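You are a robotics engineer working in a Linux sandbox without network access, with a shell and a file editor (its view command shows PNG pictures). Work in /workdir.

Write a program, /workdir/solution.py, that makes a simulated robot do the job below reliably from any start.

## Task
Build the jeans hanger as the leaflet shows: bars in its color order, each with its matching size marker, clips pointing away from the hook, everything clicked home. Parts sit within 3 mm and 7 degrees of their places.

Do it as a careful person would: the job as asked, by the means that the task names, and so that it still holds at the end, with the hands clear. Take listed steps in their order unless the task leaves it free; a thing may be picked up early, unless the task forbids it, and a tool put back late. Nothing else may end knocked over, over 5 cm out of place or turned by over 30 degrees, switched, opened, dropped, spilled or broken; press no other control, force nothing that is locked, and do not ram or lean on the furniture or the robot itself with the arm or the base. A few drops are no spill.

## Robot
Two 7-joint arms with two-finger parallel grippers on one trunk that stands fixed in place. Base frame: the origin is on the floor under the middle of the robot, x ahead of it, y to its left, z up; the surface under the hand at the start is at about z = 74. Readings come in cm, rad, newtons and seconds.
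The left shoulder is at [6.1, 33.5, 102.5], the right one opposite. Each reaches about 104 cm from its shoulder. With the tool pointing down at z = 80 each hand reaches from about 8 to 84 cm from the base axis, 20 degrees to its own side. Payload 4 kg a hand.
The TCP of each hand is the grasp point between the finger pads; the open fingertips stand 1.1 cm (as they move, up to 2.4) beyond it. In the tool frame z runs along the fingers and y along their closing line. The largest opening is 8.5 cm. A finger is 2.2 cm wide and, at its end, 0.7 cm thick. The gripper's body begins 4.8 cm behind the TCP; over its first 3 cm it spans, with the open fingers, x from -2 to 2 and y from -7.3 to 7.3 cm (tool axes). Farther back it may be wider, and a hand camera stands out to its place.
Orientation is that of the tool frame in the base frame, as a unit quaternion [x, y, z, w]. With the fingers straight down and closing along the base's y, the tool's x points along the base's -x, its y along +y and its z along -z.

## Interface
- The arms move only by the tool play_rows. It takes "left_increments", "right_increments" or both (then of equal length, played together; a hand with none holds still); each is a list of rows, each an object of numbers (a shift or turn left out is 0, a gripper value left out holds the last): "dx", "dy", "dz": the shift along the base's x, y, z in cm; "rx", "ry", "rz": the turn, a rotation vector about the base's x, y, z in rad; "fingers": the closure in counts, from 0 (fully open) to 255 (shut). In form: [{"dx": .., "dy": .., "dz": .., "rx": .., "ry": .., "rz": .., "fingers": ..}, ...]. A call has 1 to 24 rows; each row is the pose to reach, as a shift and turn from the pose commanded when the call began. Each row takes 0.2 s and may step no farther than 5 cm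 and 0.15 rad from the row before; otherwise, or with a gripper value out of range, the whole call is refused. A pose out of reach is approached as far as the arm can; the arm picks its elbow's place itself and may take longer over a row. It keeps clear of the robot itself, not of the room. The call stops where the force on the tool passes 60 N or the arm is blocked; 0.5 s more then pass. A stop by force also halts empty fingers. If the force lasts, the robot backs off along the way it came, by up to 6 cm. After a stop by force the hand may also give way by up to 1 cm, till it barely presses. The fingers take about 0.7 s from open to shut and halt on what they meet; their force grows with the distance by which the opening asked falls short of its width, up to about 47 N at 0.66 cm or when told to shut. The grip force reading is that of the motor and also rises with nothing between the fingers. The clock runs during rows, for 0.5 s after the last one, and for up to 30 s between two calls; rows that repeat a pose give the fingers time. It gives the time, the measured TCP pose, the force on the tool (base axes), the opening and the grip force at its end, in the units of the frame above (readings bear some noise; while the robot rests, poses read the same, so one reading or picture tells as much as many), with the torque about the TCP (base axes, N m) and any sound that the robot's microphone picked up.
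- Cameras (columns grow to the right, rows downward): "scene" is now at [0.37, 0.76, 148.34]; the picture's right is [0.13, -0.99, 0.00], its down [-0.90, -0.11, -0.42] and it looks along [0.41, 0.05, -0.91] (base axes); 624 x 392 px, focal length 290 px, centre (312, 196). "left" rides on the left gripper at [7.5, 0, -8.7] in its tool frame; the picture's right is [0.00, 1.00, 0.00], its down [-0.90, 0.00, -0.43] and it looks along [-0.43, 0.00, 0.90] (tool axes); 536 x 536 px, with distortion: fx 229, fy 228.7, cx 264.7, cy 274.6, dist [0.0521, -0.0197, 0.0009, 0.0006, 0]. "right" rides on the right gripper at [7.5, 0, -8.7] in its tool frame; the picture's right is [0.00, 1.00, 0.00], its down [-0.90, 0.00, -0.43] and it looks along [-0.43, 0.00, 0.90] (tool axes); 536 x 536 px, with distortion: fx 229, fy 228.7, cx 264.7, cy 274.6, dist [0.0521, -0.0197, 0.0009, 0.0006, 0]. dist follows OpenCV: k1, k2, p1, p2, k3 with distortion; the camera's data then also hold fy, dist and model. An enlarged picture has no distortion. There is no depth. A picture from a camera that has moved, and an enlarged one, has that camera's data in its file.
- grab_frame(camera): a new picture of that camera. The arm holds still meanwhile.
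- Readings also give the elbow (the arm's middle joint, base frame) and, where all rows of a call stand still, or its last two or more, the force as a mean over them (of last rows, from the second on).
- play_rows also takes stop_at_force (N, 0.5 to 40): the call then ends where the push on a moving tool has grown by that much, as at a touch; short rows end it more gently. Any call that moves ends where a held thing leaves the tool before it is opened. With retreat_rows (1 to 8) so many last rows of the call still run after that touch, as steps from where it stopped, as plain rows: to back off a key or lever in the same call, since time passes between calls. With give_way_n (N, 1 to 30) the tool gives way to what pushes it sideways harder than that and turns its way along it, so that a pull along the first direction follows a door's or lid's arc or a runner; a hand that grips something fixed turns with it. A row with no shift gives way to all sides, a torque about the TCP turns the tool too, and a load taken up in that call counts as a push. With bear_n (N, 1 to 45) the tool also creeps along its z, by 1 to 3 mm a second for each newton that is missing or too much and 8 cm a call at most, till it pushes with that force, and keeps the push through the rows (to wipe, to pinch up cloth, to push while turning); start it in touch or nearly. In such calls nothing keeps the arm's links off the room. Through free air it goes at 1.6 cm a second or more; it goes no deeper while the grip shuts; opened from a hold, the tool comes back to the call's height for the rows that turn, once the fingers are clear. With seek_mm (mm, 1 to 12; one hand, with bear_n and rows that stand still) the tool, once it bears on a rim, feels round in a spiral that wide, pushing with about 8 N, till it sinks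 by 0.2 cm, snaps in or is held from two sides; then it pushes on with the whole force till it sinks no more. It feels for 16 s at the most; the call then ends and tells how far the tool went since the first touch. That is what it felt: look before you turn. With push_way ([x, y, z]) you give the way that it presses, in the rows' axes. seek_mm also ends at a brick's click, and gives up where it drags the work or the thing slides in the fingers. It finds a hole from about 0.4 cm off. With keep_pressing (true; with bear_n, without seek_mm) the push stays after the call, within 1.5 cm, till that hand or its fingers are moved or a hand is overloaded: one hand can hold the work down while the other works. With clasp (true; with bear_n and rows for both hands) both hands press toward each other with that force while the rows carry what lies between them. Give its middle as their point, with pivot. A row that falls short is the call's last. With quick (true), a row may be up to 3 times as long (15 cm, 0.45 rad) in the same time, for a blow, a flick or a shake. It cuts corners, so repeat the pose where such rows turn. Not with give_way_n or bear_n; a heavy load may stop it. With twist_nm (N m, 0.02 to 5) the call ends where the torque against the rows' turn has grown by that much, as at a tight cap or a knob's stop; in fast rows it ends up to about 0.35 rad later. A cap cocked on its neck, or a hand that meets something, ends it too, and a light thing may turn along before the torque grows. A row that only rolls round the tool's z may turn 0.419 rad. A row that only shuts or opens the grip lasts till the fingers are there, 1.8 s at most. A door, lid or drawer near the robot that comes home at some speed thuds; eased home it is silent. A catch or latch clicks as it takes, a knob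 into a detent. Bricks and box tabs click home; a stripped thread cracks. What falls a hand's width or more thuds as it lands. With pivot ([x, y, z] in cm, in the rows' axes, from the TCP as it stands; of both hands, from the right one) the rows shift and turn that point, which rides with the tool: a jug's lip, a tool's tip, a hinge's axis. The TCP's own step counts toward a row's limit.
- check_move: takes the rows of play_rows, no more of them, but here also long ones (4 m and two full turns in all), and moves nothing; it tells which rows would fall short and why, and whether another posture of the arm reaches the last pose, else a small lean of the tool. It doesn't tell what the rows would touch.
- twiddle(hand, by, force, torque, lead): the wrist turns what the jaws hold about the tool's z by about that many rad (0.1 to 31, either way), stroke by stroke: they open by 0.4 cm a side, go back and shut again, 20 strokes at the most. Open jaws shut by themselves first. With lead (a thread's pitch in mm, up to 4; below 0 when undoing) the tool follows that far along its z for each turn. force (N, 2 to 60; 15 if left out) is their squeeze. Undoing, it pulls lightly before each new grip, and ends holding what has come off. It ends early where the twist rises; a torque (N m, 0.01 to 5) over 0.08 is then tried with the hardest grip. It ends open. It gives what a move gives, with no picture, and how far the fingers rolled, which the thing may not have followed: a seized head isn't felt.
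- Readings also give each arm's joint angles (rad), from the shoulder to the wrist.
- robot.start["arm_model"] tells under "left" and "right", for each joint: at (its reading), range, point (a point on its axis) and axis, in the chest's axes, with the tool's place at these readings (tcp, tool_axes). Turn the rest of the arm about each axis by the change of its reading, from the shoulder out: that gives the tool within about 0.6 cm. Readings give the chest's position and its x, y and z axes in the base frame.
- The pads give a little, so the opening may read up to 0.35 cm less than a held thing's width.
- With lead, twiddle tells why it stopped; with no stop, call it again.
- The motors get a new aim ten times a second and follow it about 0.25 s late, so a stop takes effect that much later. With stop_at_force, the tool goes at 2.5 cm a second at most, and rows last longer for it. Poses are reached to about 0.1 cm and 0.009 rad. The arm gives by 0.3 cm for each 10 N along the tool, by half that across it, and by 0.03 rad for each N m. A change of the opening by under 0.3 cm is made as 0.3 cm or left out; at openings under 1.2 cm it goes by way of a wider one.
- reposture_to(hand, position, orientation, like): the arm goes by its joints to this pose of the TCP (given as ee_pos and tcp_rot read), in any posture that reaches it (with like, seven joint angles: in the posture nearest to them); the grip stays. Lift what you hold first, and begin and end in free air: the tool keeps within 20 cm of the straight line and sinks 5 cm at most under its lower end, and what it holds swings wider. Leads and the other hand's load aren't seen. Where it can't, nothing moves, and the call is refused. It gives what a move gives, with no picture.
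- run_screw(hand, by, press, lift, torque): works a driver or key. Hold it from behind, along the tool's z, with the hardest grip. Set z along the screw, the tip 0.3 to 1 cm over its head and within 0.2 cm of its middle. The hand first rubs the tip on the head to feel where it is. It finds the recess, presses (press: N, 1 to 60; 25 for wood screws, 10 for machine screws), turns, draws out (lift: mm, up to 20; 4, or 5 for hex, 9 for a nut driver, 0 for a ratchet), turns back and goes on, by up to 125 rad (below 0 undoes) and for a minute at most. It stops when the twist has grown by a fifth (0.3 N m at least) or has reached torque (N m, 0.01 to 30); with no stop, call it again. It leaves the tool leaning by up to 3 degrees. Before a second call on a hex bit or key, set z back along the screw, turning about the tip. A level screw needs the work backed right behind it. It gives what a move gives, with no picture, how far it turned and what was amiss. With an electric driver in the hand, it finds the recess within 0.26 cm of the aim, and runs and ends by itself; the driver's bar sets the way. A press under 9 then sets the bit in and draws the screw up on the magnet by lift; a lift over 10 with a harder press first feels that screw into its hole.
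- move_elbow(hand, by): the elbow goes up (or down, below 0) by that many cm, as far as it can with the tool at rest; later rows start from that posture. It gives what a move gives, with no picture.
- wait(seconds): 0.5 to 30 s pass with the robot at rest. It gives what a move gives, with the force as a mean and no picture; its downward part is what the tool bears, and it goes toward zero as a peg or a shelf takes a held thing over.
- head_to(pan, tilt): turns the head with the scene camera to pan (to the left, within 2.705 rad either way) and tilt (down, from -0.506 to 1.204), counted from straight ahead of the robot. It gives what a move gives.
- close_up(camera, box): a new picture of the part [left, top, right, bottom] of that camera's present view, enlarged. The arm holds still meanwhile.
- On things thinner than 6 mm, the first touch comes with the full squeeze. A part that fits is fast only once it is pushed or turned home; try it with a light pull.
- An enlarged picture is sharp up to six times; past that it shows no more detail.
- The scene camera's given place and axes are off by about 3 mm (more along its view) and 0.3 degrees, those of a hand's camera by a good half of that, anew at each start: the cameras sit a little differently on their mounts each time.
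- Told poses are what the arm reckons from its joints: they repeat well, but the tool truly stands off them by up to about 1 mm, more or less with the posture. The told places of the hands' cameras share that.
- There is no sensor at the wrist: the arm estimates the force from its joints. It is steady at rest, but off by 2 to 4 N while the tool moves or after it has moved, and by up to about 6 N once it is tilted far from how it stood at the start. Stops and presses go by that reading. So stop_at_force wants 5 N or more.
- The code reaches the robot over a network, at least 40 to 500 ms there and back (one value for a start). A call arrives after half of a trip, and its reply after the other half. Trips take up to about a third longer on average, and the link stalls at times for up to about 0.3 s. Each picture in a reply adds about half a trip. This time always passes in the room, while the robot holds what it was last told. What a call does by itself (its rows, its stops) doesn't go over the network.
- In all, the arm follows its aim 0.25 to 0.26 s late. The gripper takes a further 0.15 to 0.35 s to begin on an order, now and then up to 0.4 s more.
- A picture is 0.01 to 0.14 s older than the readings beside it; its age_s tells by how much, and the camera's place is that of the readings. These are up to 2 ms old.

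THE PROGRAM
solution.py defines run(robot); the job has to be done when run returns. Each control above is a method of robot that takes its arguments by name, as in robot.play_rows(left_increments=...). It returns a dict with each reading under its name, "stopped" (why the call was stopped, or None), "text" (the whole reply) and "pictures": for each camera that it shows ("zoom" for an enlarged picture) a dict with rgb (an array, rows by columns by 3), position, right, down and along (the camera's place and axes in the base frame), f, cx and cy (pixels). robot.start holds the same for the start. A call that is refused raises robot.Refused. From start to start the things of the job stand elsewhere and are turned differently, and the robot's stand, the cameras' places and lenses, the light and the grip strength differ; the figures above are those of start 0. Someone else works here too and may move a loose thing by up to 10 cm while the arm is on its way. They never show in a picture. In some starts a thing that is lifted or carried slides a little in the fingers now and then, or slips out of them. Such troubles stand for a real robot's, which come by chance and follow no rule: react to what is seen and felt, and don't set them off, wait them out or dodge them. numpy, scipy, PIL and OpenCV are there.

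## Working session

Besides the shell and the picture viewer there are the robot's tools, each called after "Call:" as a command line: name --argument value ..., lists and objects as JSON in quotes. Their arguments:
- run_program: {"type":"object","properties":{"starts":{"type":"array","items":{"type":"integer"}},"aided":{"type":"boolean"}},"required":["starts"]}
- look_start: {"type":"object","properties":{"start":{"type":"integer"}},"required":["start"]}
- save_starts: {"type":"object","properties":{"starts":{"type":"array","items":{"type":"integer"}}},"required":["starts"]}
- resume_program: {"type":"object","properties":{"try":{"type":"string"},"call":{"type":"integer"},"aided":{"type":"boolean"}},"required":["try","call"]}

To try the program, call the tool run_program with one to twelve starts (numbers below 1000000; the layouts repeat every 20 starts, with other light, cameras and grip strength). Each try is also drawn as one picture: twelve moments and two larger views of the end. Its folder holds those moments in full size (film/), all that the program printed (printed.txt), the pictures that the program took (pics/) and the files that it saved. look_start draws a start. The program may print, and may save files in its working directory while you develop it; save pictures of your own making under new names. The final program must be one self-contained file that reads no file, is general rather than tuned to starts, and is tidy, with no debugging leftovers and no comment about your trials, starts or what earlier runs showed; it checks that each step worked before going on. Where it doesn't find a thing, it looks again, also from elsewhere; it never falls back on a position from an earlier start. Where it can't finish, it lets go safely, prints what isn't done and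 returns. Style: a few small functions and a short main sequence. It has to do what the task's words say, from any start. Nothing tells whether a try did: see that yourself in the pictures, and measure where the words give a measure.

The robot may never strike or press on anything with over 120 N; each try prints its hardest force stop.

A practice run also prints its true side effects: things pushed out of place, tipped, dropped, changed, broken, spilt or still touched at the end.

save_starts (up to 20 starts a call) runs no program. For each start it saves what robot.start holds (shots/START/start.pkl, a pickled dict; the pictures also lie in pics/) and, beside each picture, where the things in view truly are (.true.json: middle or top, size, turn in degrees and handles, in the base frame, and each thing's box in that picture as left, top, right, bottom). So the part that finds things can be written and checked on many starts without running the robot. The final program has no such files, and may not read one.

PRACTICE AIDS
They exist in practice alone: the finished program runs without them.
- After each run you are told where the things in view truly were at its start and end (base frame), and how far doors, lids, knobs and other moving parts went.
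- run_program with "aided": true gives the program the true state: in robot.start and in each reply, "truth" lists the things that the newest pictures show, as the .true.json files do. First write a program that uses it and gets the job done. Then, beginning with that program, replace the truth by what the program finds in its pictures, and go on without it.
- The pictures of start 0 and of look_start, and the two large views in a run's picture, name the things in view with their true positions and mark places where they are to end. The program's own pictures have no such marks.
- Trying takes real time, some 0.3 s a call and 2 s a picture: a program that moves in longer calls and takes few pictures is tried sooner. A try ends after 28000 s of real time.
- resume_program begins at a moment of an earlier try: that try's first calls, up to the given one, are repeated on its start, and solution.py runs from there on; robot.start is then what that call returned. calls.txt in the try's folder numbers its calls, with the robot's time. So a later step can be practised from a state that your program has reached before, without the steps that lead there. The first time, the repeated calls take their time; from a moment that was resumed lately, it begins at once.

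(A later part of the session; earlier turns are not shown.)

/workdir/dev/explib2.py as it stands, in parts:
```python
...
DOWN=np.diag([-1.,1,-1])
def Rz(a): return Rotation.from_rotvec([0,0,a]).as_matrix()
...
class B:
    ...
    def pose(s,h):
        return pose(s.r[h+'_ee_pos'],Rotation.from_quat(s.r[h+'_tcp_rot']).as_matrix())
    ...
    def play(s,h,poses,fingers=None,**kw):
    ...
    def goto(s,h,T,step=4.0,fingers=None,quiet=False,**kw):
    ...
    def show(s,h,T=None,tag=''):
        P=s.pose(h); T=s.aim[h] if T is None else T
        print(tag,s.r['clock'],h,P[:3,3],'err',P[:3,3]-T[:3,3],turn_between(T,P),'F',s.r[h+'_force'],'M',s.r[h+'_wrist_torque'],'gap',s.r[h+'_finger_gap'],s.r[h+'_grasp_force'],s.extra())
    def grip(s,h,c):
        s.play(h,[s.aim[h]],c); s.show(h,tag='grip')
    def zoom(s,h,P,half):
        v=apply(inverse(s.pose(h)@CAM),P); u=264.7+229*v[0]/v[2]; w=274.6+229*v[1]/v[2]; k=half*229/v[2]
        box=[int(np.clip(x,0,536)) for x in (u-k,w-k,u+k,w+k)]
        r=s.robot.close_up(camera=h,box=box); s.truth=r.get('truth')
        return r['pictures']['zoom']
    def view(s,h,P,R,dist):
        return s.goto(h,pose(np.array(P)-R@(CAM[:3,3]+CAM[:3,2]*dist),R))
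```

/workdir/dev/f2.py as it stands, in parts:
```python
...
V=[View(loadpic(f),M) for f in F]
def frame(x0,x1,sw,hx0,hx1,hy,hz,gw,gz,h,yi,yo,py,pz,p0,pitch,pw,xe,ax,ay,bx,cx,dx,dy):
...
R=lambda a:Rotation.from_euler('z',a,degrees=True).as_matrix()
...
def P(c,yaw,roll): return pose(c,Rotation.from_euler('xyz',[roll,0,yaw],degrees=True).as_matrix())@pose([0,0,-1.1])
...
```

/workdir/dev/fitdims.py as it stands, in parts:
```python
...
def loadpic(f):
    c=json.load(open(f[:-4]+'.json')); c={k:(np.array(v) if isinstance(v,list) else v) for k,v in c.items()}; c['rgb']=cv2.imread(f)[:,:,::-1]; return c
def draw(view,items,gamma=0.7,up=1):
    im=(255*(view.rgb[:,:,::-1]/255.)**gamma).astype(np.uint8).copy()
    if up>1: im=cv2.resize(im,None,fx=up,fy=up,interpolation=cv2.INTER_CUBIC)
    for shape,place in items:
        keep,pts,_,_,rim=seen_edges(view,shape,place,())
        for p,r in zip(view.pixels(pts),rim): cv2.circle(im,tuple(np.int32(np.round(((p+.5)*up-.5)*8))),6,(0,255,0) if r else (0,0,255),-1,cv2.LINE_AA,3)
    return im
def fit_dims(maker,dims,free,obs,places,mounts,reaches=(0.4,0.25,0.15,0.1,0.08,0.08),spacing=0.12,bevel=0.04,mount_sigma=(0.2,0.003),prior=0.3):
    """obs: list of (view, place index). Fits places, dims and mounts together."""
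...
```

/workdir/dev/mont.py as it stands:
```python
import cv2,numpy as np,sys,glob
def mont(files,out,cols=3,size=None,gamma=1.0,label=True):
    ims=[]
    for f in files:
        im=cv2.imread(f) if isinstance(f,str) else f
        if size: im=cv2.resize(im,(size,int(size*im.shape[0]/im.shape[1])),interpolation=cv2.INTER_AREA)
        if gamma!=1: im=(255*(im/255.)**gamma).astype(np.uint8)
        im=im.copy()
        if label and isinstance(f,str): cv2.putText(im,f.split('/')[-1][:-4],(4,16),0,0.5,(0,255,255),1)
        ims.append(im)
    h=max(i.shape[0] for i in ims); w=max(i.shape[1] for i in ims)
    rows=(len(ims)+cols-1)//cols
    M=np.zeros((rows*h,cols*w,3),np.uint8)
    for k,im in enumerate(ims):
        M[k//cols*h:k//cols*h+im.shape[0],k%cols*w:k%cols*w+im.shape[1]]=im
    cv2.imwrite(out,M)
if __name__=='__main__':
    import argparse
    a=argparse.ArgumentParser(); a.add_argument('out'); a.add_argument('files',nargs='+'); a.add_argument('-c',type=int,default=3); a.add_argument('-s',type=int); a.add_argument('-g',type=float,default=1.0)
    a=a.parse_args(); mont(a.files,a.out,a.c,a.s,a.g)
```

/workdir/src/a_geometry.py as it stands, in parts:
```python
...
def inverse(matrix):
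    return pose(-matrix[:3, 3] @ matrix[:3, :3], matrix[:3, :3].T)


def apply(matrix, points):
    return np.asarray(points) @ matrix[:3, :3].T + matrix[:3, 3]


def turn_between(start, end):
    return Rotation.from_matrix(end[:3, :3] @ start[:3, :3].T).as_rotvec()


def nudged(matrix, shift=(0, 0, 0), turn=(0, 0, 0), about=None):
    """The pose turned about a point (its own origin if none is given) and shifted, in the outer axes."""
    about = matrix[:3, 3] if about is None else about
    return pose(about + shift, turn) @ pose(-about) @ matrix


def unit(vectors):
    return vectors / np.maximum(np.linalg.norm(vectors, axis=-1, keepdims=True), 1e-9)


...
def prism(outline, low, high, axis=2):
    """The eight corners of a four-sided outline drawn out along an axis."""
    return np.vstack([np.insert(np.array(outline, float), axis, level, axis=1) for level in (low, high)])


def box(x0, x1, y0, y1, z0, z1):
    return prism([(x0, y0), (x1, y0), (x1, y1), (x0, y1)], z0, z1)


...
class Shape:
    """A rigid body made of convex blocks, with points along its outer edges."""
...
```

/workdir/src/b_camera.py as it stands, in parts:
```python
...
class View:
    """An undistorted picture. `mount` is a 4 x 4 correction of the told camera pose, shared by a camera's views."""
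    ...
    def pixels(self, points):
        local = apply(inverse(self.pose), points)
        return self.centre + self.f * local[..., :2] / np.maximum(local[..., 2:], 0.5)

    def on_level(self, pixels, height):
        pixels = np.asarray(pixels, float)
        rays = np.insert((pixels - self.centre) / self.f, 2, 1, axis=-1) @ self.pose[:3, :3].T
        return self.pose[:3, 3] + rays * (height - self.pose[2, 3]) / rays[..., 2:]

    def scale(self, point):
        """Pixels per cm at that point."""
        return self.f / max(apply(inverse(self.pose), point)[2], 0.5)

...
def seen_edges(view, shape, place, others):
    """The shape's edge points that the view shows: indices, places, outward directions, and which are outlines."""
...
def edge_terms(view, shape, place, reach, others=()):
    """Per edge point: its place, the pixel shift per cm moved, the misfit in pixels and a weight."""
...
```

View /tmp/a.png

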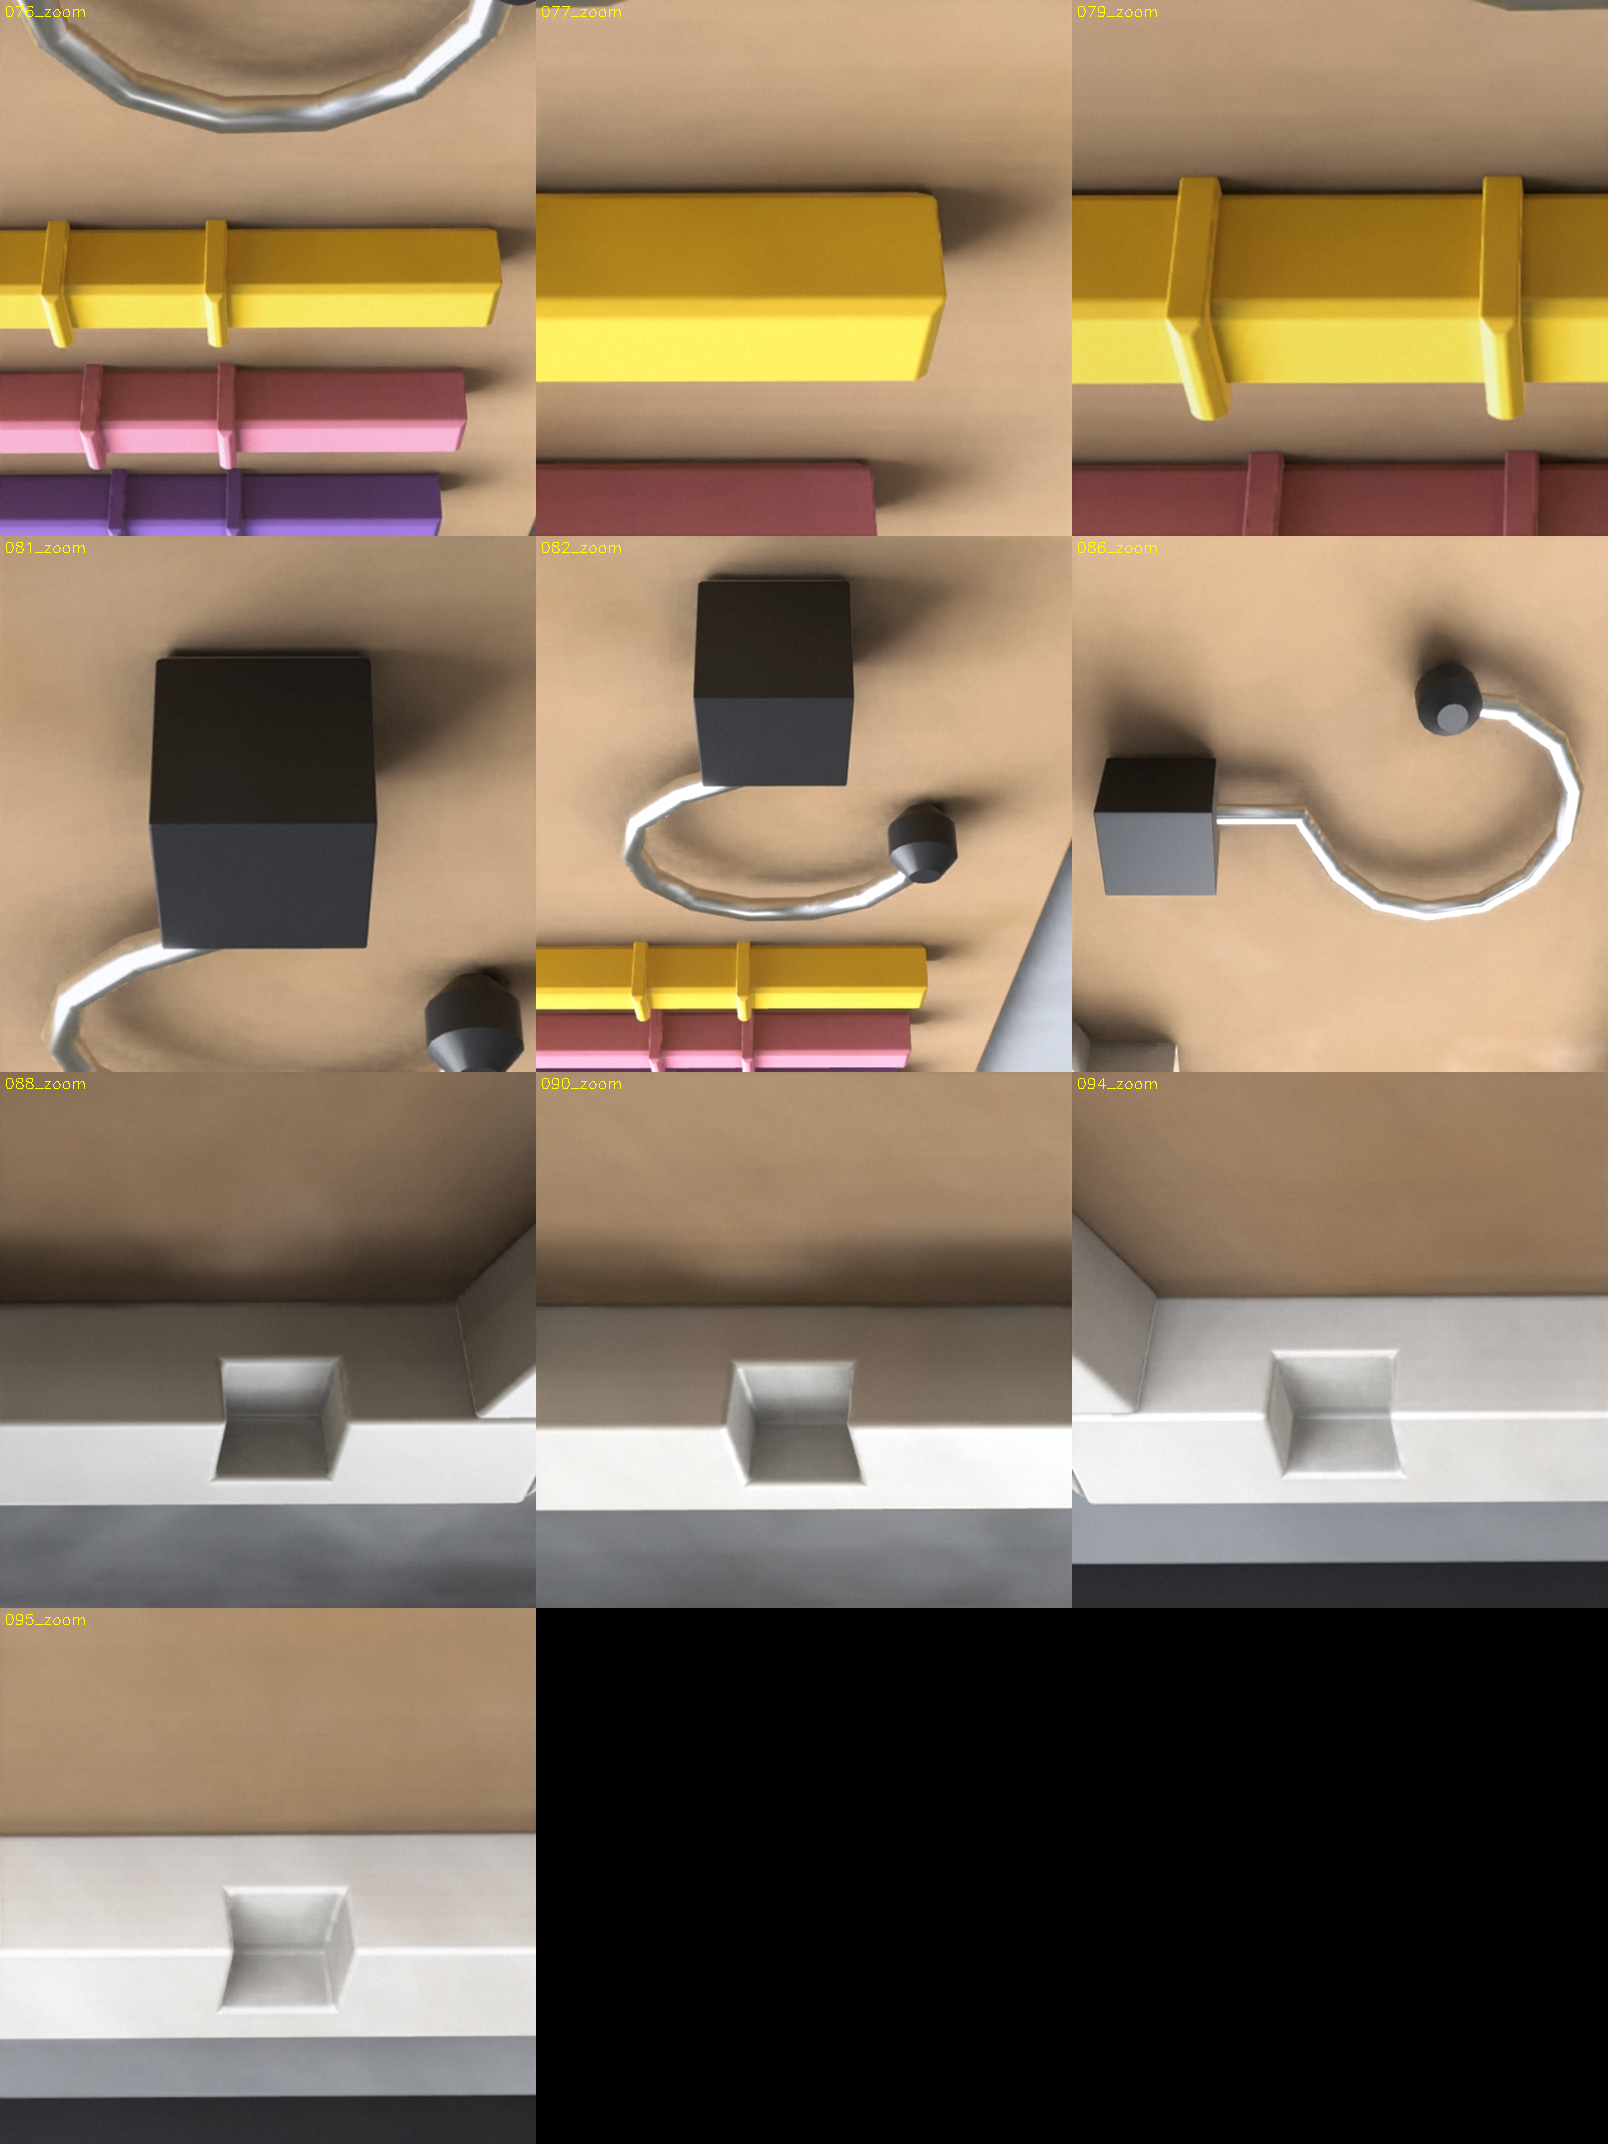

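```bash
cd /workdir/dev; cat > f5.py <<'E'
exec(open('/workdir/dev/f2.py').read().split('fo=[')[0])
F7=sorted(glob.glob('/workdir/runs/007_start0/pics/*zoom.png'))[20:]
W=[View(loadpic(f),M) for f in F7]
M[:]=pose([-0.024,-0.209,0.465],[0,0.001,0])
fd.update({'x1': -13.15,  'pz': 0.7, 'p0': -7.15, 'pitch': 7.5,'gz':0.8,'ay':-10.13,'cx':-9.15,'dx':-10.9})
fo=[(V[12*k+i],0) for k in range(3) for i in range(1,7)]+[(w,0) for w in W[6:]]
pl=[pose([45.07,4.4,74.6],R(-90))]
fd,sh=fit_dims(frame,fd,[k for k in fd if k not in('x0','dy')],fo,pl,[M],reaches=(0.2,0.15,0.1,0.1,0.08,0.08),spacing=0.2,bevel=0.05)
ims=[draw(w,[(sh,pl[0])],1) for w in W[6:9]]
M0=M.copy(); fix=(0.2,0.003)
def bar(w,h,L,c0,c1,c2,t,cw,ch,z0):
    return [box(-w,w,-L,L,0,h)]+[box(-cw,cw,s*c-t,s*c+t,z0,ch) for c in (c0,c1,c2) for s in (1,-1)]
for bev in (0.05,0.1,0.15):
    M[:]=M0
    plb=[pose([45.05,y,74.6],R(-90)) for y in (35.05,39.55)]
    bo=[(V[12*k+i],j) for k in range(3) for i in (9,10,11) for j in (0,1)]+[(w,0) for w in W[:3]]+[(W[0],1)]
    bd=dict(w=0.6,h=1.2,L=14,c0=1.2,c1=7.2,c2=9.6,t=0.15,cw=0.75,ch=1.4,z0=0)
    bd,shb=fit_dims(bar,bd,[],bo,plb,[M],reaches=(0.2,0.15),bevel=bev)
    bd,shb=fit_dims(bar,bd,list(bd),bo,plb,[M],reaches=(0.15,0.1,0.08,0.08),bevel=bev)
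    if bev==0.1: ims+=[draw(w,[(shb,p) for p in plb],1) for w in W[:3]]
M[:]=M0
pl=[pose([34.55,22.05,74.65],R(-90))]
ho=[(V[12*k+7],0) for k in range(3)]+[(w,0) for w in W[3:6]]
hd,shh=fit_dims(hook,dict(a=1.2,b=1.1,h=2.2),['a','b','h'],ho,pl,[M],bevel=0.01)
ims+=[draw(w,[(shh,pl[0])],1) for w in W[3:6]]
mont(ims,'/tmp/a.png',3)
# wire points, triangulated
def tri(obs):
    A=np.zeros((3,3)); b=np.zeros(3)
    for v,uv in obs:
        c=v.pose[:3,3]; d=unit(v.on_level(np.array(uv,float),70)-c); P=np.eye(3)-np.outer(d,d); A+=P; b+=P@c
    return apply(inverse(pl[0]),np.linalg.solve(A,b))
print('bend',tri([(V[7],(228,271)),(V[19],(801-536,227)),(V[31],(1391-1072,264))]))
print('knobtop',tri([(V[7],(362,160)),(V[19],(927-536,349)),(V[31],(1263-1072,380))]))
for uv in [(228,271),(262,329),(305,366),(358,377),(412,366),(459,335),(486,292),(491,240),(470,191),(424,159),(390,155)]:
    print(apply(inverse(pl[0]),V[7].on_level(uv,pl[0][2,3]+0.9)))
E
python3 f5.py
```

```text
{'x0': -17.35, 'x1': -13.152, 'sw': 2.19, 'hx0': -16.499, 'hx1': -14.009, 'hy': 1.145, 'hz': 0.4, 'gw': 0.368, 'gz': 0.751, 'h': 1.555, 'yi': 12.78, 'yo': 14.681, 'py': 14.016, 'pz': 0.736, 'p0': -7.154, 'pitch': 7.49, 'pw': 0.645, 'xe': 17.321, 'ax': -14.952, 'ay': -10.127, 'bx': -13.155, 'cx': -9.152, 'dx': -10.883, 'dy': 0.0}
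res mm [0.142 0.042 0.098 0.209 0.149 0.122 0.227 0.084 0.064 0.084 0.074 0.115 0.068 0.049 0.046 0.061 0.074 0.082 0.12  0.038 0.111 0.078]
mount [-0.016 -0.175  0.422] [0.    0.    0.001]
place [45.06   4.383 74.735] [ -0.069  -0.014 -89.971]
{'w': 0.6, 'h': 1.2, 'L': 14.0, 'c0': 1.2, 'c1': 7.2, 'c2': 9.6, 't': 0.15, 'cw': 0.75, 'ch': 1.4, 'z0': 0.0}
res mm [0.216 0.135 0.205 0.151 0.172 0.095 0.203 0.207 0.159 0.134 0.243 0.224 0.2   0.109 0.178 0.074 0.226 0.172 0.309 0.358 0.522 0.247]
mount [-0.047 -0.118  0.397] [0.003 0.002 0.007]
place [45.004 35.075 74.629] [  0.022   0.382 -90.303]
place [45.036 39.609 74.629] [  0.004   2.518 -90.31 ]
{'w': 0.606, 'h': 1.078, 'L': 14.021, 'c0': 1.213, 'c1': 7.256, 'c2': 9.691, 't': 0.145, 'cw': 0.755, 'ch': 1.271, 'z0': -0.072}
res mm [0.061 0.054 0.055 0.13  0.067 0.045 0.076 0.115 0.041 0.044 0.052 0.077 0.093 0.048 0.1   0.076 0.072 0.11  0.082 0.035 0.081 0.174]
mount [ 0.007 -0.2    0.316] [-0.    -0.     0.002]
place [45.02  35.061 74.746] [  0.041   0.375 -90.023]
place [45.023 39.587 74.748] [  0.04    1.331 -90.031]
{'w': 0.6, 'h': 1.2, 'L': 14.0, 'c0': 1.2, 'c1': 7.2, 'c2': 9.6, 't': 0.15, 'cw': 0.75, 'ch': 1.4, 'z0': 0.0}
res mm [0.185 0.165 0.183 0.073 0.146 0.126 0.194 0.326 0.176 0.211 0.184 0.297 0.17  0.135 0.167 0.151 0.15  0.235 0.393 0.386 0.472 0.182]
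mount [-0.071 -0.11   0.426] [0.003 0.002 0.007]
place [45.006 35.078 74.634] [ -0.037   0.679 -90.279]
place [45.035 39.604 74.621] [ -0.039   2.233 -90.269]
{'w': 0.607, 'h': 1.125, 'L': 14.037, 'c0': 1.218, 'c1': 7.238, 'c2': 9.687, 't': 0.138, 'cw': 0.76, 'ch': 1.337, 'z0': -0.068}
res mm [0.051 0.104 0.087 0.128 0.074 0.109 0.099 0.07  0.086 0.058 0.096 0.077 0.101 0.099 0.128 0.103 0.092 0.118 0.064 0.031 0.058 0.17 ]
mount [ 0.    -0.166  0.295] [ 0.001 -0.     0.002]
place [45.025 35.063 74.736] [  0.035   0.531 -90.029]
place [45.025 39.612 74.713] [ -0.017   2.077 -90.027]
{'w': 0.6, 'h': 1.2, 'L': 14.0, 'c0': 1.2, 'c1': 7.2, 'c2': 9.6, 't': 0.15, 'cw': 0.75, 'ch': 1.4, 'z0': 0.0}
res mm [0.164 0.14  0.176 0.066 0.128 0.139 0.163 0.303 0.176 0.18  0.186 0.238 0.154 0.148 0.147 0.188 0.109 0.278 0.368 0.371 0.422 0.289]
mount [-0.079 -0.114  0.433] [0.003 0.003 0.006]
place [45.012 35.082 74.656] [ -0.05    1.124 -90.193]
place [45.036 39.611 74.63 ] [ -0.002   2.476 -90.198]
{'w': 0.608, 'h': 1.171, 'L': 14.05, 'c0': 1.224, 'c1': 7.227, 'c2': 9.68, 't': 0.134, 'cw': 0.762, 'ch': 1.405, 'z0': -0.066}
res mm [0.066 0.148 0.106 0.143 0.1   0.116 0.163 0.138 0.149 0.159 0.164 0.171 0.099 0.115 0.131 0.108 0.093 0.133 0.072 0.03  0.05  0.191]
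mount [ 0.021 -0.159  0.262] [ 0.001 -0.001  0.002]
place [45.022 35.063 74.728] [  0.081   1.045 -90.001]
place [45.023 39.627 74.692] [  0.026   2.63  -90.003]
{'a': 1.204, 'b': 1.097, 'h': 2.072}
res mm [0.1   0.119 0.081 0.025 0.025 0.113]
mount [-0.012 -0.183  0.269] [0. 0. 0.]
place [34.538 22.001 74.815] [ -0.006  -0.109 -89.737]
bend [-3.074  0.029  0.697]
knobtop [-5.989 -2.781  1.155]
[-3.151 -0.083  0.906]
[-3.895  1.404  0.908]
[-4.896  2.407  0.91 ]
[-6.155  2.722  0.912]
[-7.416  2.428  0.914]
[-8.454  1.6    0.916]
[-8.973  0.489  0.917]
[-8.96  -0.794  0.917]
[-8.396 -1.945  0.916]
[-7.36  -2.671  0.914]
[-6.637 -2.764  0.912]
```

View /tmp/a.png

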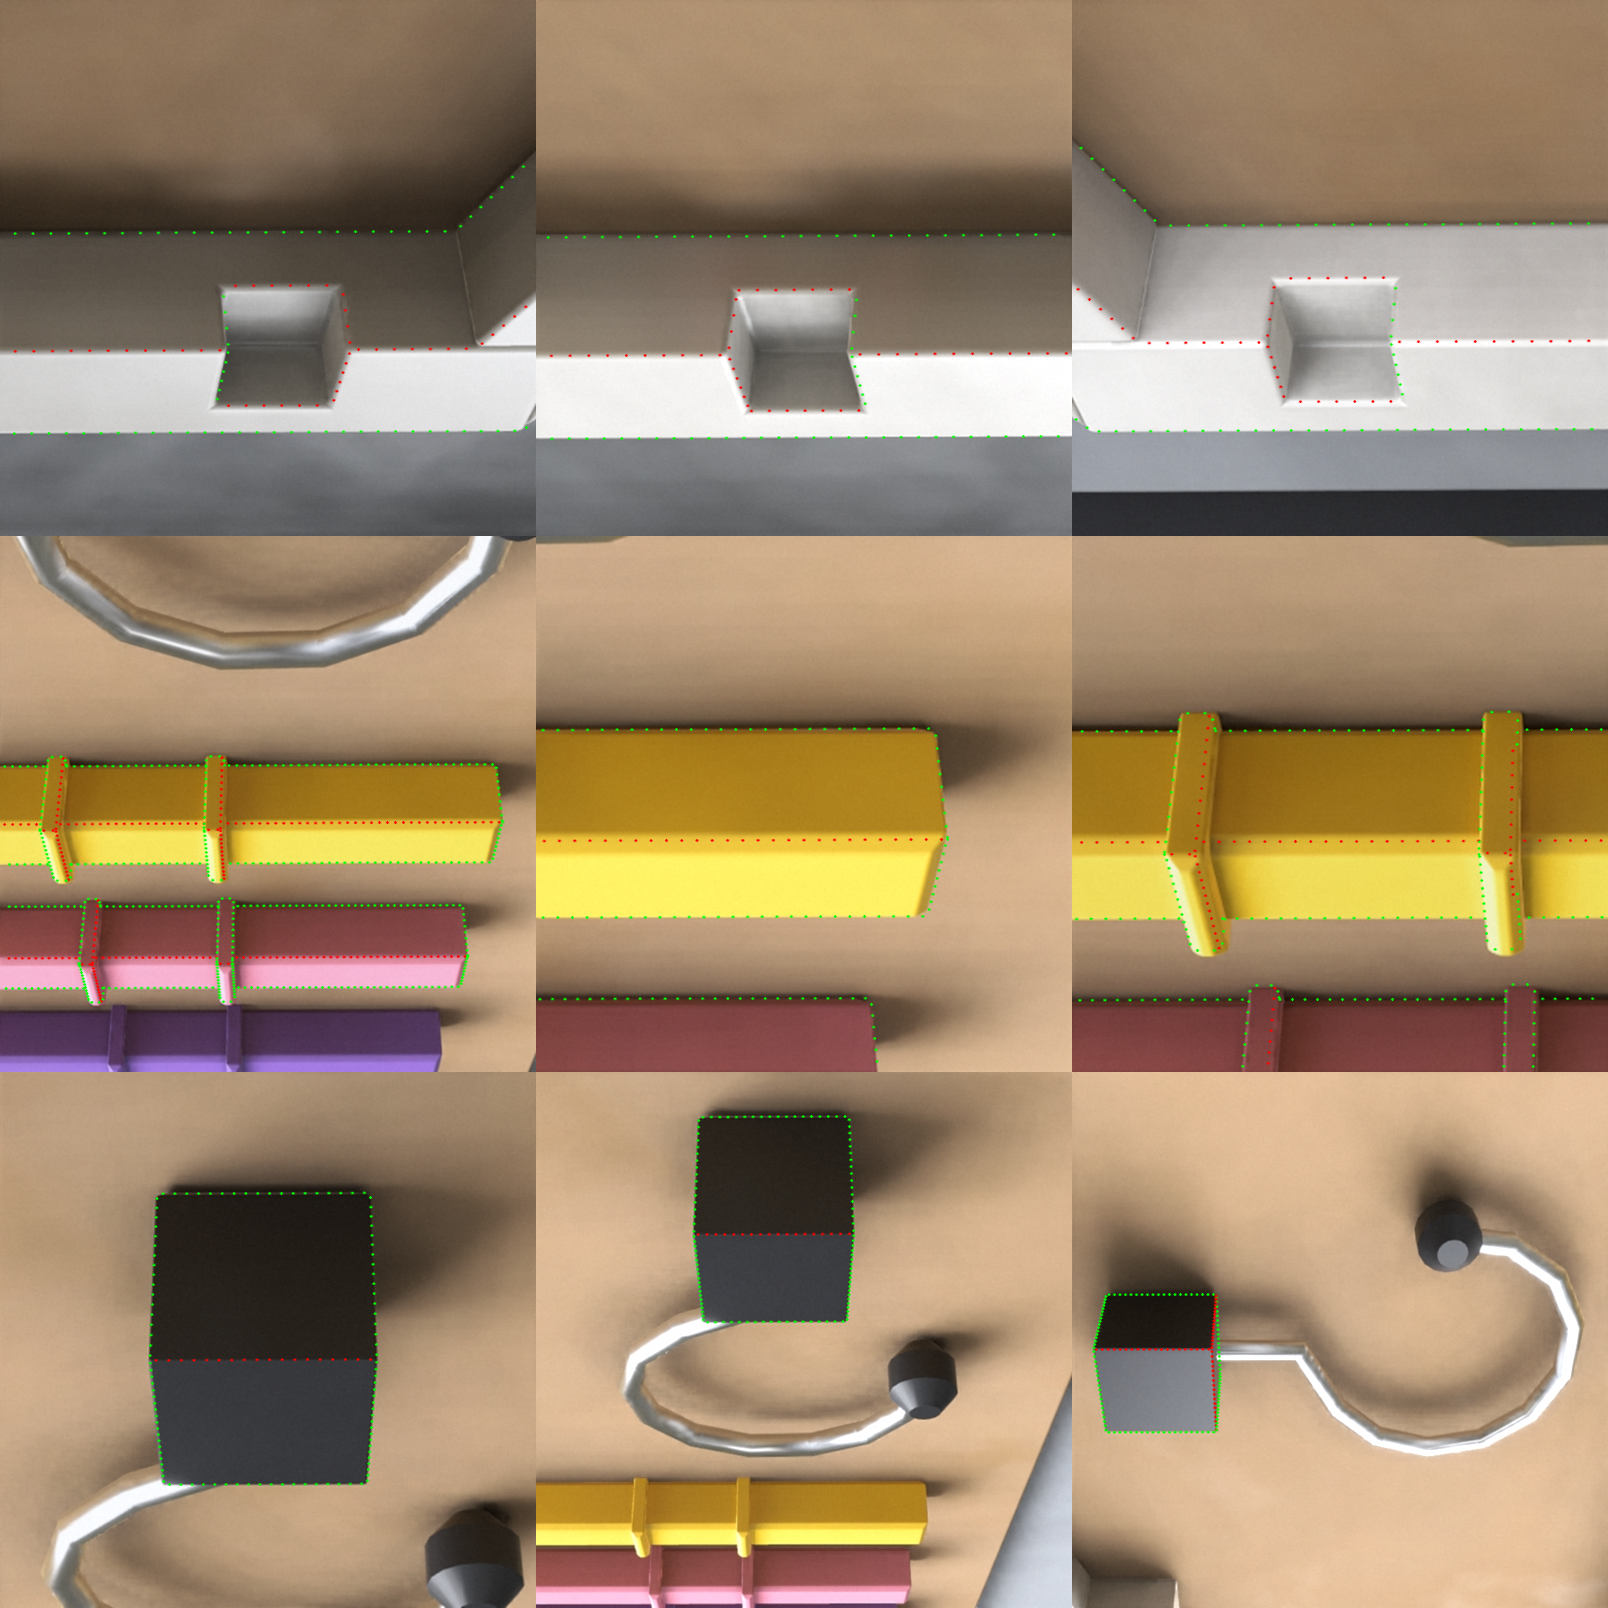

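```bash
cd /workdir; cat > src/c_parts.py <<'E'


# ---------------------------------------------------------------- the kit
# Each part's axes are those it has in the built hanger: x away from the hook, y along the bars, z up from its foot.

POCKETS = -7.15 + 7.5 * np.arange(4)
CLIP_SEAT = 8.45


def mirrored(blocks):
    return blocks + [block * (1, -1, 1) for block in blocks]


def frame_blocks():
    ends = np.r_[-9.15, np.add.outer(POCKETS, (-0.65, 0.65)).ravel(), 17.35]
    side = [box(-17.35, -13.15, 1.15, 2.2, 0.4, 1.6), box(-17.35, -16.5, 0.37, 1.15, 0.4, 1.6),
            prism([(-14.95, 2.2), (-13.15, 2.2), (-9.15, 12.8), (-10.9, 12.8)], 0, 1.6),
            prism([(-10.9, 12.8), (-9.15, 12.8), (-9.15, 14.7), (-10.15, 14.7)], 0, 1.6),
            box(-9.15, 17.35, 14.05, 14.7, 0, 1.6), box(-9.15, 17.35, 12.8, 14.05, 0, 0.8)]
    side += [box(a, b, 12.8, 14.05, 0.8, 1.6) for a, b in ends.reshape(-1, 2)]
    return mirrored(side) + [box(-17.35, -13.15, -2.2, 2.2, 0, 0.4), box(-14, -13.15, -1.15, 1.15, 0.4, 1.6),
                             box(-17.35, -16.5, -0.37, 0.37, 0.4, 0.8)]


def saddle_blocks(half, top):
    return [box(-half, -0.65, -1, 1, 0, 1.6), box(0.65, half, -1, 1, 0, 1.6), box(-half, half, -1, 1, 1.6, top)]


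def wire_blocks():
    path = np.array([(-1.2, 0), (-3.1, 0), (-3.9, 1.5), (-4.9, 2.5), (-6.15, 2.8), (-7.4, 2.5), (-8.45, 1.65),
                     (-9, 0.5), (-9, -0.8), (-8.4, -1.95), (-7.35, -2.7), (-6.5, -2.8)])
    sides = 0.18 * unit(np.diff(path, axis=0))[:, ::-1] * (1, -1)
    return [prism([a + s, b + s, b - s, a - s], 0.65, 1.0) for a, b, s in zip(path, path[1:], sides)]


FRAME = Shape(frame_blocks(), 0.2, 0.05)
BAR = Shape([box(-0.6, 0.6, -14, 14, 0, 1.2)]
            + mirrored([box(-0.76, 0.76, y - 0.14, y + 0.14, 0, 1.4) for y in (1.22, 7.23, 9.67)]), 0.15, 0.12)
CLIP = Shape(saddle_blocks(1.2, 2.4) + [prism([(1.2, 0), (4.6, 0), (4.6, 0.77), (1.2, 0.47)], -1, 1, 1),
                                        prism([(1.2, 1.84), (4.6, 0.87), (4.6, 1.39), (1.2, 2.4)], -1, 1, 1)])
MARKER = Shape(saddle_blocks(1.15, 2.2), 0.1)
PLUG = Shape([box(-1.2, 1.2, -1.1, 1.1, 0.12, 2.2)], 0.1, 0.01)
HOOK = Shape([PLUG.blocks[0], box(-6.6, -5.4, -3.4, -2.2, 0, 1.35)] + wire_blocks(), 0.15, 0.1)
E
cat > dev/explib3.py <<'E'
def tip(g): return np.sqrt(5.75**2-(g/2-0.57)**2)-3.32
def counts(g): return float(np.interp(g,[0,1.11,2.51,4.51,5.83,8.53],[255,220,180,120,80,0]))
def fit(shape,place,views,reaches=(0.4,0.25,0.15,0.1,0.07),sig=(1,1,1,0.3,0.3,0.3),others=()):
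    p0=place; S=np.array(sig,float)**-2
    for reach in reaches:
        H=np.diag(S); g=-S*np.r_[place[:3,3]-p0[:3,3],turn_between(p0,place)]; n=0; good=0
        for v in views:
            pts,sl,off,w,keep=edge_terms(v,shape,place,reach,others)
            if not len(keep): continue
            J=np.hstack([sl,np.cross(pts-place[:3,3],sl)]); w=w/20
            H=H+J.T@(J*w[:,None]); g=g+J.T@(w*off); n+=len(w); good+=np.sum((np.abs(off)<0.04*v.scale(pts.mean(0)))&(w>0.005))
        x=np.linalg.solve(H,g); place=nudged(place,x[:3],x[3:])
    return place,good/max(n,1)
def finger_blocks(g):
    t=tip(g); y=g/2
    return np.array(mirrored([box(-1.15,1.15,y-0.03,y+0.75,t-3.8,t+0.03),prism([(y,t-0.5),(y+1.4,t-0.5),(y+1.9,t-3.8),(y,t-3.8)],-0.8,0.8,0),prism([(y-0.1,t-3.7),(y+3.3,t-3.7),(7.3,-8),(0.5,-8)],-2,2,0)])+[box(-2,2,-4,4,-9,-4.7)])
def draw(view,items,name):
    im=(255*(view.rgb[:,:,::-1]/255.)**0.7).astype(np.uint8).copy()
    for shape,place in items:
        keep,pts,_,_,rim=seen_edges(view,shape,place,())
        for p,r in zip(view.pixels(pts),rim): cv2.circle(im,tuple(np.int32(np.round(p*8))),6,(0,255,0) if r else (0,0,255),-1,cv2.LINE_AA,3)
    cv2.imwrite(name+'.png',im)
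def eul(T): return np.r_[T[:3,3],np.degrees(Rotation.from_matrix(T[:3,:3]).as_euler('xyz'))]
MOUNT={'left':pose([-0.016,-0.175,0.422]),'right':pose([0,0.17,0])}
class C(B):
    n=0
    def look(s,h,P,half):
        v=View(s.zoom(h,P,half),MOUNT[h]); v.screens=apply(s.pose(h),finger_blocks(s.r[h+'_finger_gap'])); return v
    def save(s,v,items,tag):
        s.n+=1; draw(v,items,f'o{s.n:02d}_{tag}')
    def settle(s,h,goal,tol=0.04):
        rng=np.random.default_rng(1)
        for k in range(8):
            P=s.pose(h); e=goal[:3,3]-P[:3,3]; w=turn_between(P,goal)
            if np.linalg.norm(e[:2])<tol and np.linalg.norm(w)<0.004: break
            s.play(h,[nudged(s.aim[h],e*0.7,w*0.7)])
        print('settled',k,e,w)
    def steps(s,h,n,dz,limit=40):
        for i in range(n):
            s.play(h,[nudged(s.aim[h],[0,0,-dz])]); s.show(h,tag='  step')
            if s.r['stopped'] or abs(s.r[h+'_force'][2])>limit: break
    def tr(s,name): return [(t['centre'],t['yaw'],t['tilt']) for t in s.r.get('truth',[]) if name in t['name']]
E
cat > dev/e5.py <<'E'
def run(robot):
    b=C(robot); h='left'
    b.goto('right',pose([35,-40,105],DOWN))
    Rf=Rz(-np.pi/2); frame=pose([45.06,4.39,74.62],Rf); hook=pose([34.54,22.0,74.62],Rf)
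    G=pose([0,0,2.2-0.75+tip(2.2)],Rz(np.pi)@DOWN)   # tool in hook: closing along y
    b.goto(h,nudged(hook@G,[0,0,8]),fingers=counts(4)); b.goto(h,nudged(hook@G,[0,0,3]))
    v=b.look(h,hook[:3,3]+[0,0,1],3); hook,q=fit(PLUG,hook,[v]); print('hook',eul(hook),q); b.save(v,[(PLUG,hook)],'hook')
    hook=pose(hook[:3,3],Rz(np.radians(eul(hook)[5])))
    b.goto(h,hook@G); b.grip(h,255); b.goto(h,nudged(hook@G,[0,0,4]))
    seat=frame@pose([-15.25,0,0.4]); b.goto(h,nudged(seat@G,[0,0,3.0]))
    v=b.look(h,seat[:3,3]+[0,0,2.2],3.5)
    held,q=fit(PLUG,b.pose(h)@inverse(G),[v]); fr,q2=fit(FRAME,frame,[v],sig=(.3,.3,.05,.002,.002,.003),others=[apply(held,HOOK.blocks)])
    print('held',eul(held),q,'G',eul(inverse(held)@b.pose(h)),'frame',eul(fr),q2); b.save(v,[(PLUG,held),(FRAME,fr)],'hookheld')
    G2=inverse(held)@b.pose(h); seat=fr@pose([-15.25,0,0.4])
    T=nudged(seat@G2,[0,0,1.5]); b.goto(h,T); b.settle(h,T)
    b.steps(h,22,0.12); print(b.tr('hook'),b.tr('frame'))
    v=b.look(h,seat[:3,3]+[0,0,1],3.5); held,q=fit(PLUG,b.pose(h)@inverse(G2),[v]); print('hook in frame',eul(inverse(fr)@held),q); b.save(v,[(PLUG,held),(FRAME,fr)],'hookin')
    b.aim[h]=b.pose(h); b.play(h,[nudged(b.aim[h],[0,0,0.0])]); b.grip(h,counts(4)); b.goto(h,nudged(b.pose(h),[0,0,6])); print(b.tr('hook'),b.tr('frame'))
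    # pink bar
    bar=pose([45.03,39.58,74.62],Rf); G=pose([0,-3.2,0.15+tip(1.2)],Rz(np.pi/2)@DOWN)
    G=pose([0,0,0.2+tip(1.2)],Rz(-np.pi/2)@DOWN)
    b.goto(h,nudged(bar@G,[0,0,8]),fingers=counts(3.2)); b.goto(h,nudged(bar@G,[0,0,3]))
    v=b.look(h,bar[:3,3],7); bar,q=fit(BAR,bar,[v],sig=(1,1,.2,.003,.003,.1)); print('bar',eul(bar),q); b.save(v,[(BAR,bar)],'bar')
    bar=pose(bar[:3,3],Rz(np.radians(eul(bar)[5])))
    b.goto(h,bar@G); b.grip(h,255); b.goto(h,nudged(bar@G,[0,0,5]))
    seat=frame@pose([POCKETS[0],0,0.8]); b.goto(h,nudged(seat@G,[0,0,4.2])); b.goto(h,nudged(seat@G,[0,0,1.8]))
    r=robot.close_up(camera=h,box=[0,0,536,536]); v=View(r['pictures']['zoom'],MOUNT[h]); v.screens=apply(b.pose(h),finger_blocks(1.2))
    vs=[v]
    for box_ in ([175,0,355,180],[175,290,355,470]):
        v=View(robot.close_up(camera=h,box=box_)['pictures']['zoom'],MOUNT[h]); v.screens=vs[0].screens; vs.append(v)
    held,q=fit(BAR,b.pose(h)@inverse(G),vs); fr,q2=fit(FRAME,frame,vs,sig=(.3,.3,.05,.002,.002,.01),others=[apply(held,BAR.blocks)])
    print('held',eul(held),q,'G',eul(inverse(held)@b.pose(h)),'frame',eul(fr),q2)
    for v in vs: b.save(v,[(BAR,held),(FRAME,fr)],'barheld')
    G2=inverse(held)@b.pose(h); seat=fr@pose([POCKETS[0],0,0.8])
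    T=nudged(seat@G2,[0,0,1.1]); b.goto(h,T); b.settle(h,T)
    b.steps(h,22,0.12); print(b.tr('pink hanger'),b.tr('frame'))
    b.aim[h]=b.pose(h); b.play(h,[nudged(b.aim[h],[0,0,0.0])]); b.grip(h,counts(3)); b.goto(h,nudged(b.pose(h),[0,0,8])); print(b.tr('pink hanger'),b.tr('frame'))
    robot.grab_frame(camera=h)
E
cat src/a_geometry.py src/b_camera.py src/c_parts.py dev/explib2.py dev/explib3.py dev/e5.py > solution.py; python3 -c "import solution"
```

```text
(no output)
```

Call:
run_program --starts '[0]' --aided true

```text
start 0: the program ran to its end; ended at 95 s after 90 calls; force stops 0; side effects: none; picture: runs/008_start0/film.png
truly, at the start (base frame, cm): hanger frame middle [45.1, 4.4, 75.4], turned -90.0 degrees; hanger hook middle [34.5, 26.1, 75.7], turned -90.0 degrees; pink hanger bar middle [45.1, 39.5, 75.3], turned -90.0 degrees; teal hanger bar middle [45.1, 48.5, 75.3], turned -90.0 degrees; yellow hanger bar middle [45.1, 35.0, 75.3], turned -90.0 degrees; purple hanger bar middle [45.1, 44.0, 75.3], turned -90.0 degrees; hanger clip middle [38.8, -21.4, 75.8], turned -84.0 degrees; hanger clip middle [44.7, -21.4, 75.8], turned -98.0 degrees; hanger clip middle [53.0, -18.0, 75.6], turned -13.0 degrees; hanger clip middle [63.7, -24.9, 75.3], turned 38.0 degrees; hanger clip middle [38.4, -30.4, 75.8], turned -98.0 degrees; hanger clip middle [47.6, -29.7, 75.6], turned 92.0 degrees; hanger clip middle [51.1, -37.6, 75.0], turned 153.0 degrees; hanger clip middle [59.9, -31.7, 75.6], turned 3.0 degrees; pink size marker middle [30.2, -17.4, 75.7], turned -37.0 degrees; teal size marker middle [34.4, -37.6, 75.0], turned -18.0 degrees
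truly, at the end (base frame, cm): hanger frame middle [45.1, 4.3, 75.4], turned -90.0 degrees; hanger hook middle [45.0, 23.6, 76.2], turned -91.0 degrees; pink hanger bar middle [45.1, 11.4, 76.1], turned -90.0 degrees; teal hanger bar middle [45.1, 48.5, 75.3], turned -90.0 degrees; yellow hanger bar middle [45.1, 35.0, 75.3], turned -90.0 degrees; purple hanger bar middle [45.1, 44.0, 75.3], turned -90.0 degrees; hanger clip middle [38.8, -21.4, 75.8], turned -84.0 degrees; hanger clip middle [44.7, -21.4, 75.8], turned -98.0 degrees; hanger clip middle [53.1, -18.0, 75.6], turned -13.0 degrees; hanger clip middle [63.8, -24.9, 75.3], turned 39.0 degrees; hanger clip middle [38.4, -30.4, 75.8], turned -98.0 degrees; hanger clip middle [47.6, -29.7, 75.6], turned 92.0 degrees; hanger clip middle [51.1, -37.6, 75.0], turned 153.0 degrees; hanger clip middle [59.9, -31.7, 75.6], turned 3.0 degrees; pink size marker middle [30.2, -17.4, 75.7], turned -37.0 degrees; teal size marker middle [34.4, -37.6, 75.0], turned -18.0 degrees
03  0.005  0.003] F [0.3, 1.2, 2.1] M [-0.25, 0.17, 0.03] gap 1.49 46.7 []
  step 76.8 left [45.   11.38 77.96] err [-0.017  0.023 -0.812] [-0.003  0.009  0.003] F [0.2, 1.1, 4.0] M [-0.23, 0.24, 0.01] gap 1.49 46.5 []
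  step 77.8 left [45.01 11.38 77.96] err [-0.007  0.023 -0.692] [-0.001  0.009  0.003] F [-0.3, 1.4, 7.1] M [-0.21, 0.25, 0.02] gap 1.49 46.8 []
  step 78.8 left [45.02 11.38 77.95] err [ 0.003  0.023 -0.582] [-0.001  0.009  0.003] F [-0.8, 1.8, 9.4] M [-0.2, 0.33, -0.01] gap 1.49 47.3 []
  step 79.7 left [45.06 11.39 77.93] err [ 0.043  0.033 -0.482] [-0.003  0.009  0.003] F [-1.3, 2.1, 11.4] M [-0.18, 0.32, 0.0] gap 1.49 46.9 []
  step 80.7 left [45.06 11.39 77.93] err [ 0.043  0.033 -0.362] [-0.003  0.009  0.003] F [-0.6, 2.5, 13.1] M [-0.18, 0.34, -0.02] gap 1.49 46.7 []
  step 81.7 left [45.06 11.39 77.93] err [ 0.043  0.033 -0.242] [-0.003  0.009  0.003] F [-1.1, 2.9, 15.4] M [-0.17, 0.37, -0.03] gap 1.49 47.4 []
  step 82.6 left [45.07 11.39 77.92] err [ 0.053  0.033 -0.132] [-0.003  0.009  0.003] F [-1.8, 3.4, 19.6] M [-0.15, 0.46, -0.01] gap 1.49 46.8 []
  step 83.6 left [45.07 11.39 77.92] err [ 0.053  0.033 -0.012] [-0.003  0.009  0.003] F [-2.4, 3.7, 21.6] M [-0.14, 0.46, -0.03] gap 1.49 46.9 []
  step 84.5 left [45.08 11.38 77.91] err [0.063 0.023 0.098] [-0.003  0.009  0.003] F [-2.9, 4.1, 23.9] M [-0.16, 0.55, -0.04] gap 1.49 47.0 []
  step 85.5 left [45.08 11.38 77.91] err [0.063 0.023 0.218] [-0.003  0.009  0.003] F [-3.5, 4.1, 25.8] M [-0.11, 0.5, -0.04] gap 1.49 47.0 []
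  step 86.5 left [45.03 11.41 77.81] err [0.013 0.053 0.238] [-0.001  0.011  0.003] F [-4.7, 3.1, 25.9] M [0.05, 0.36, 0.01] gap 1.49 46.5 ['heard: snap']
  step 87.4 left [45.03 11.41 77.81] err [0.013 0.053 0.358] [-0.001  0.011  0.003] F [-6.0, 3.2, 28.7] M [-0.03, 0.49, 0.03] gap 1.49 46.8 []
  step 88.4 left [45.04 11.4  77.81] err [0.023 0.043 0.478] [-0.001  0.011  0.003] F [-6.9, 3.7, 32.8] M [0.0, 0.48, 0.01] gap 1.49 46.6 []
  step 89.4 left [45.04 11.4  77.81] err [0.023 0.043 0.598] [-0.001  0.011  0.003] F [-7.3, 4.1, 34.7] M [0.01, 0.48, 0.02] gap 1.49 46.7 []
[([45.1, 11.4, 76.1], -90.0, 0)] [([45.1, 4.2, 75.4], -90.0, 0)]
grip 92.5 left [45.01 11.45 77.81] err [-0.03  0.05  0.  ] [0. 0. 0.] F [1.1, 0.4, 2.4] M [-0.19, 0.26, 0.02] gap 2.97 0.0 []
 94.0 left [44.99 11.46 84.38] err [-0.02  0.01 -1.43] [ 0.    -0.008  0.   ] F [1.8, 0.1, 0.5] M [-0.05, 0.35, -0.1] gap 2.97 0.0 []
[([45.1, 11.4, 76.1], -90.0, 0)] [([45.1, 4.3, 75.4], -90.0, 0)]
```

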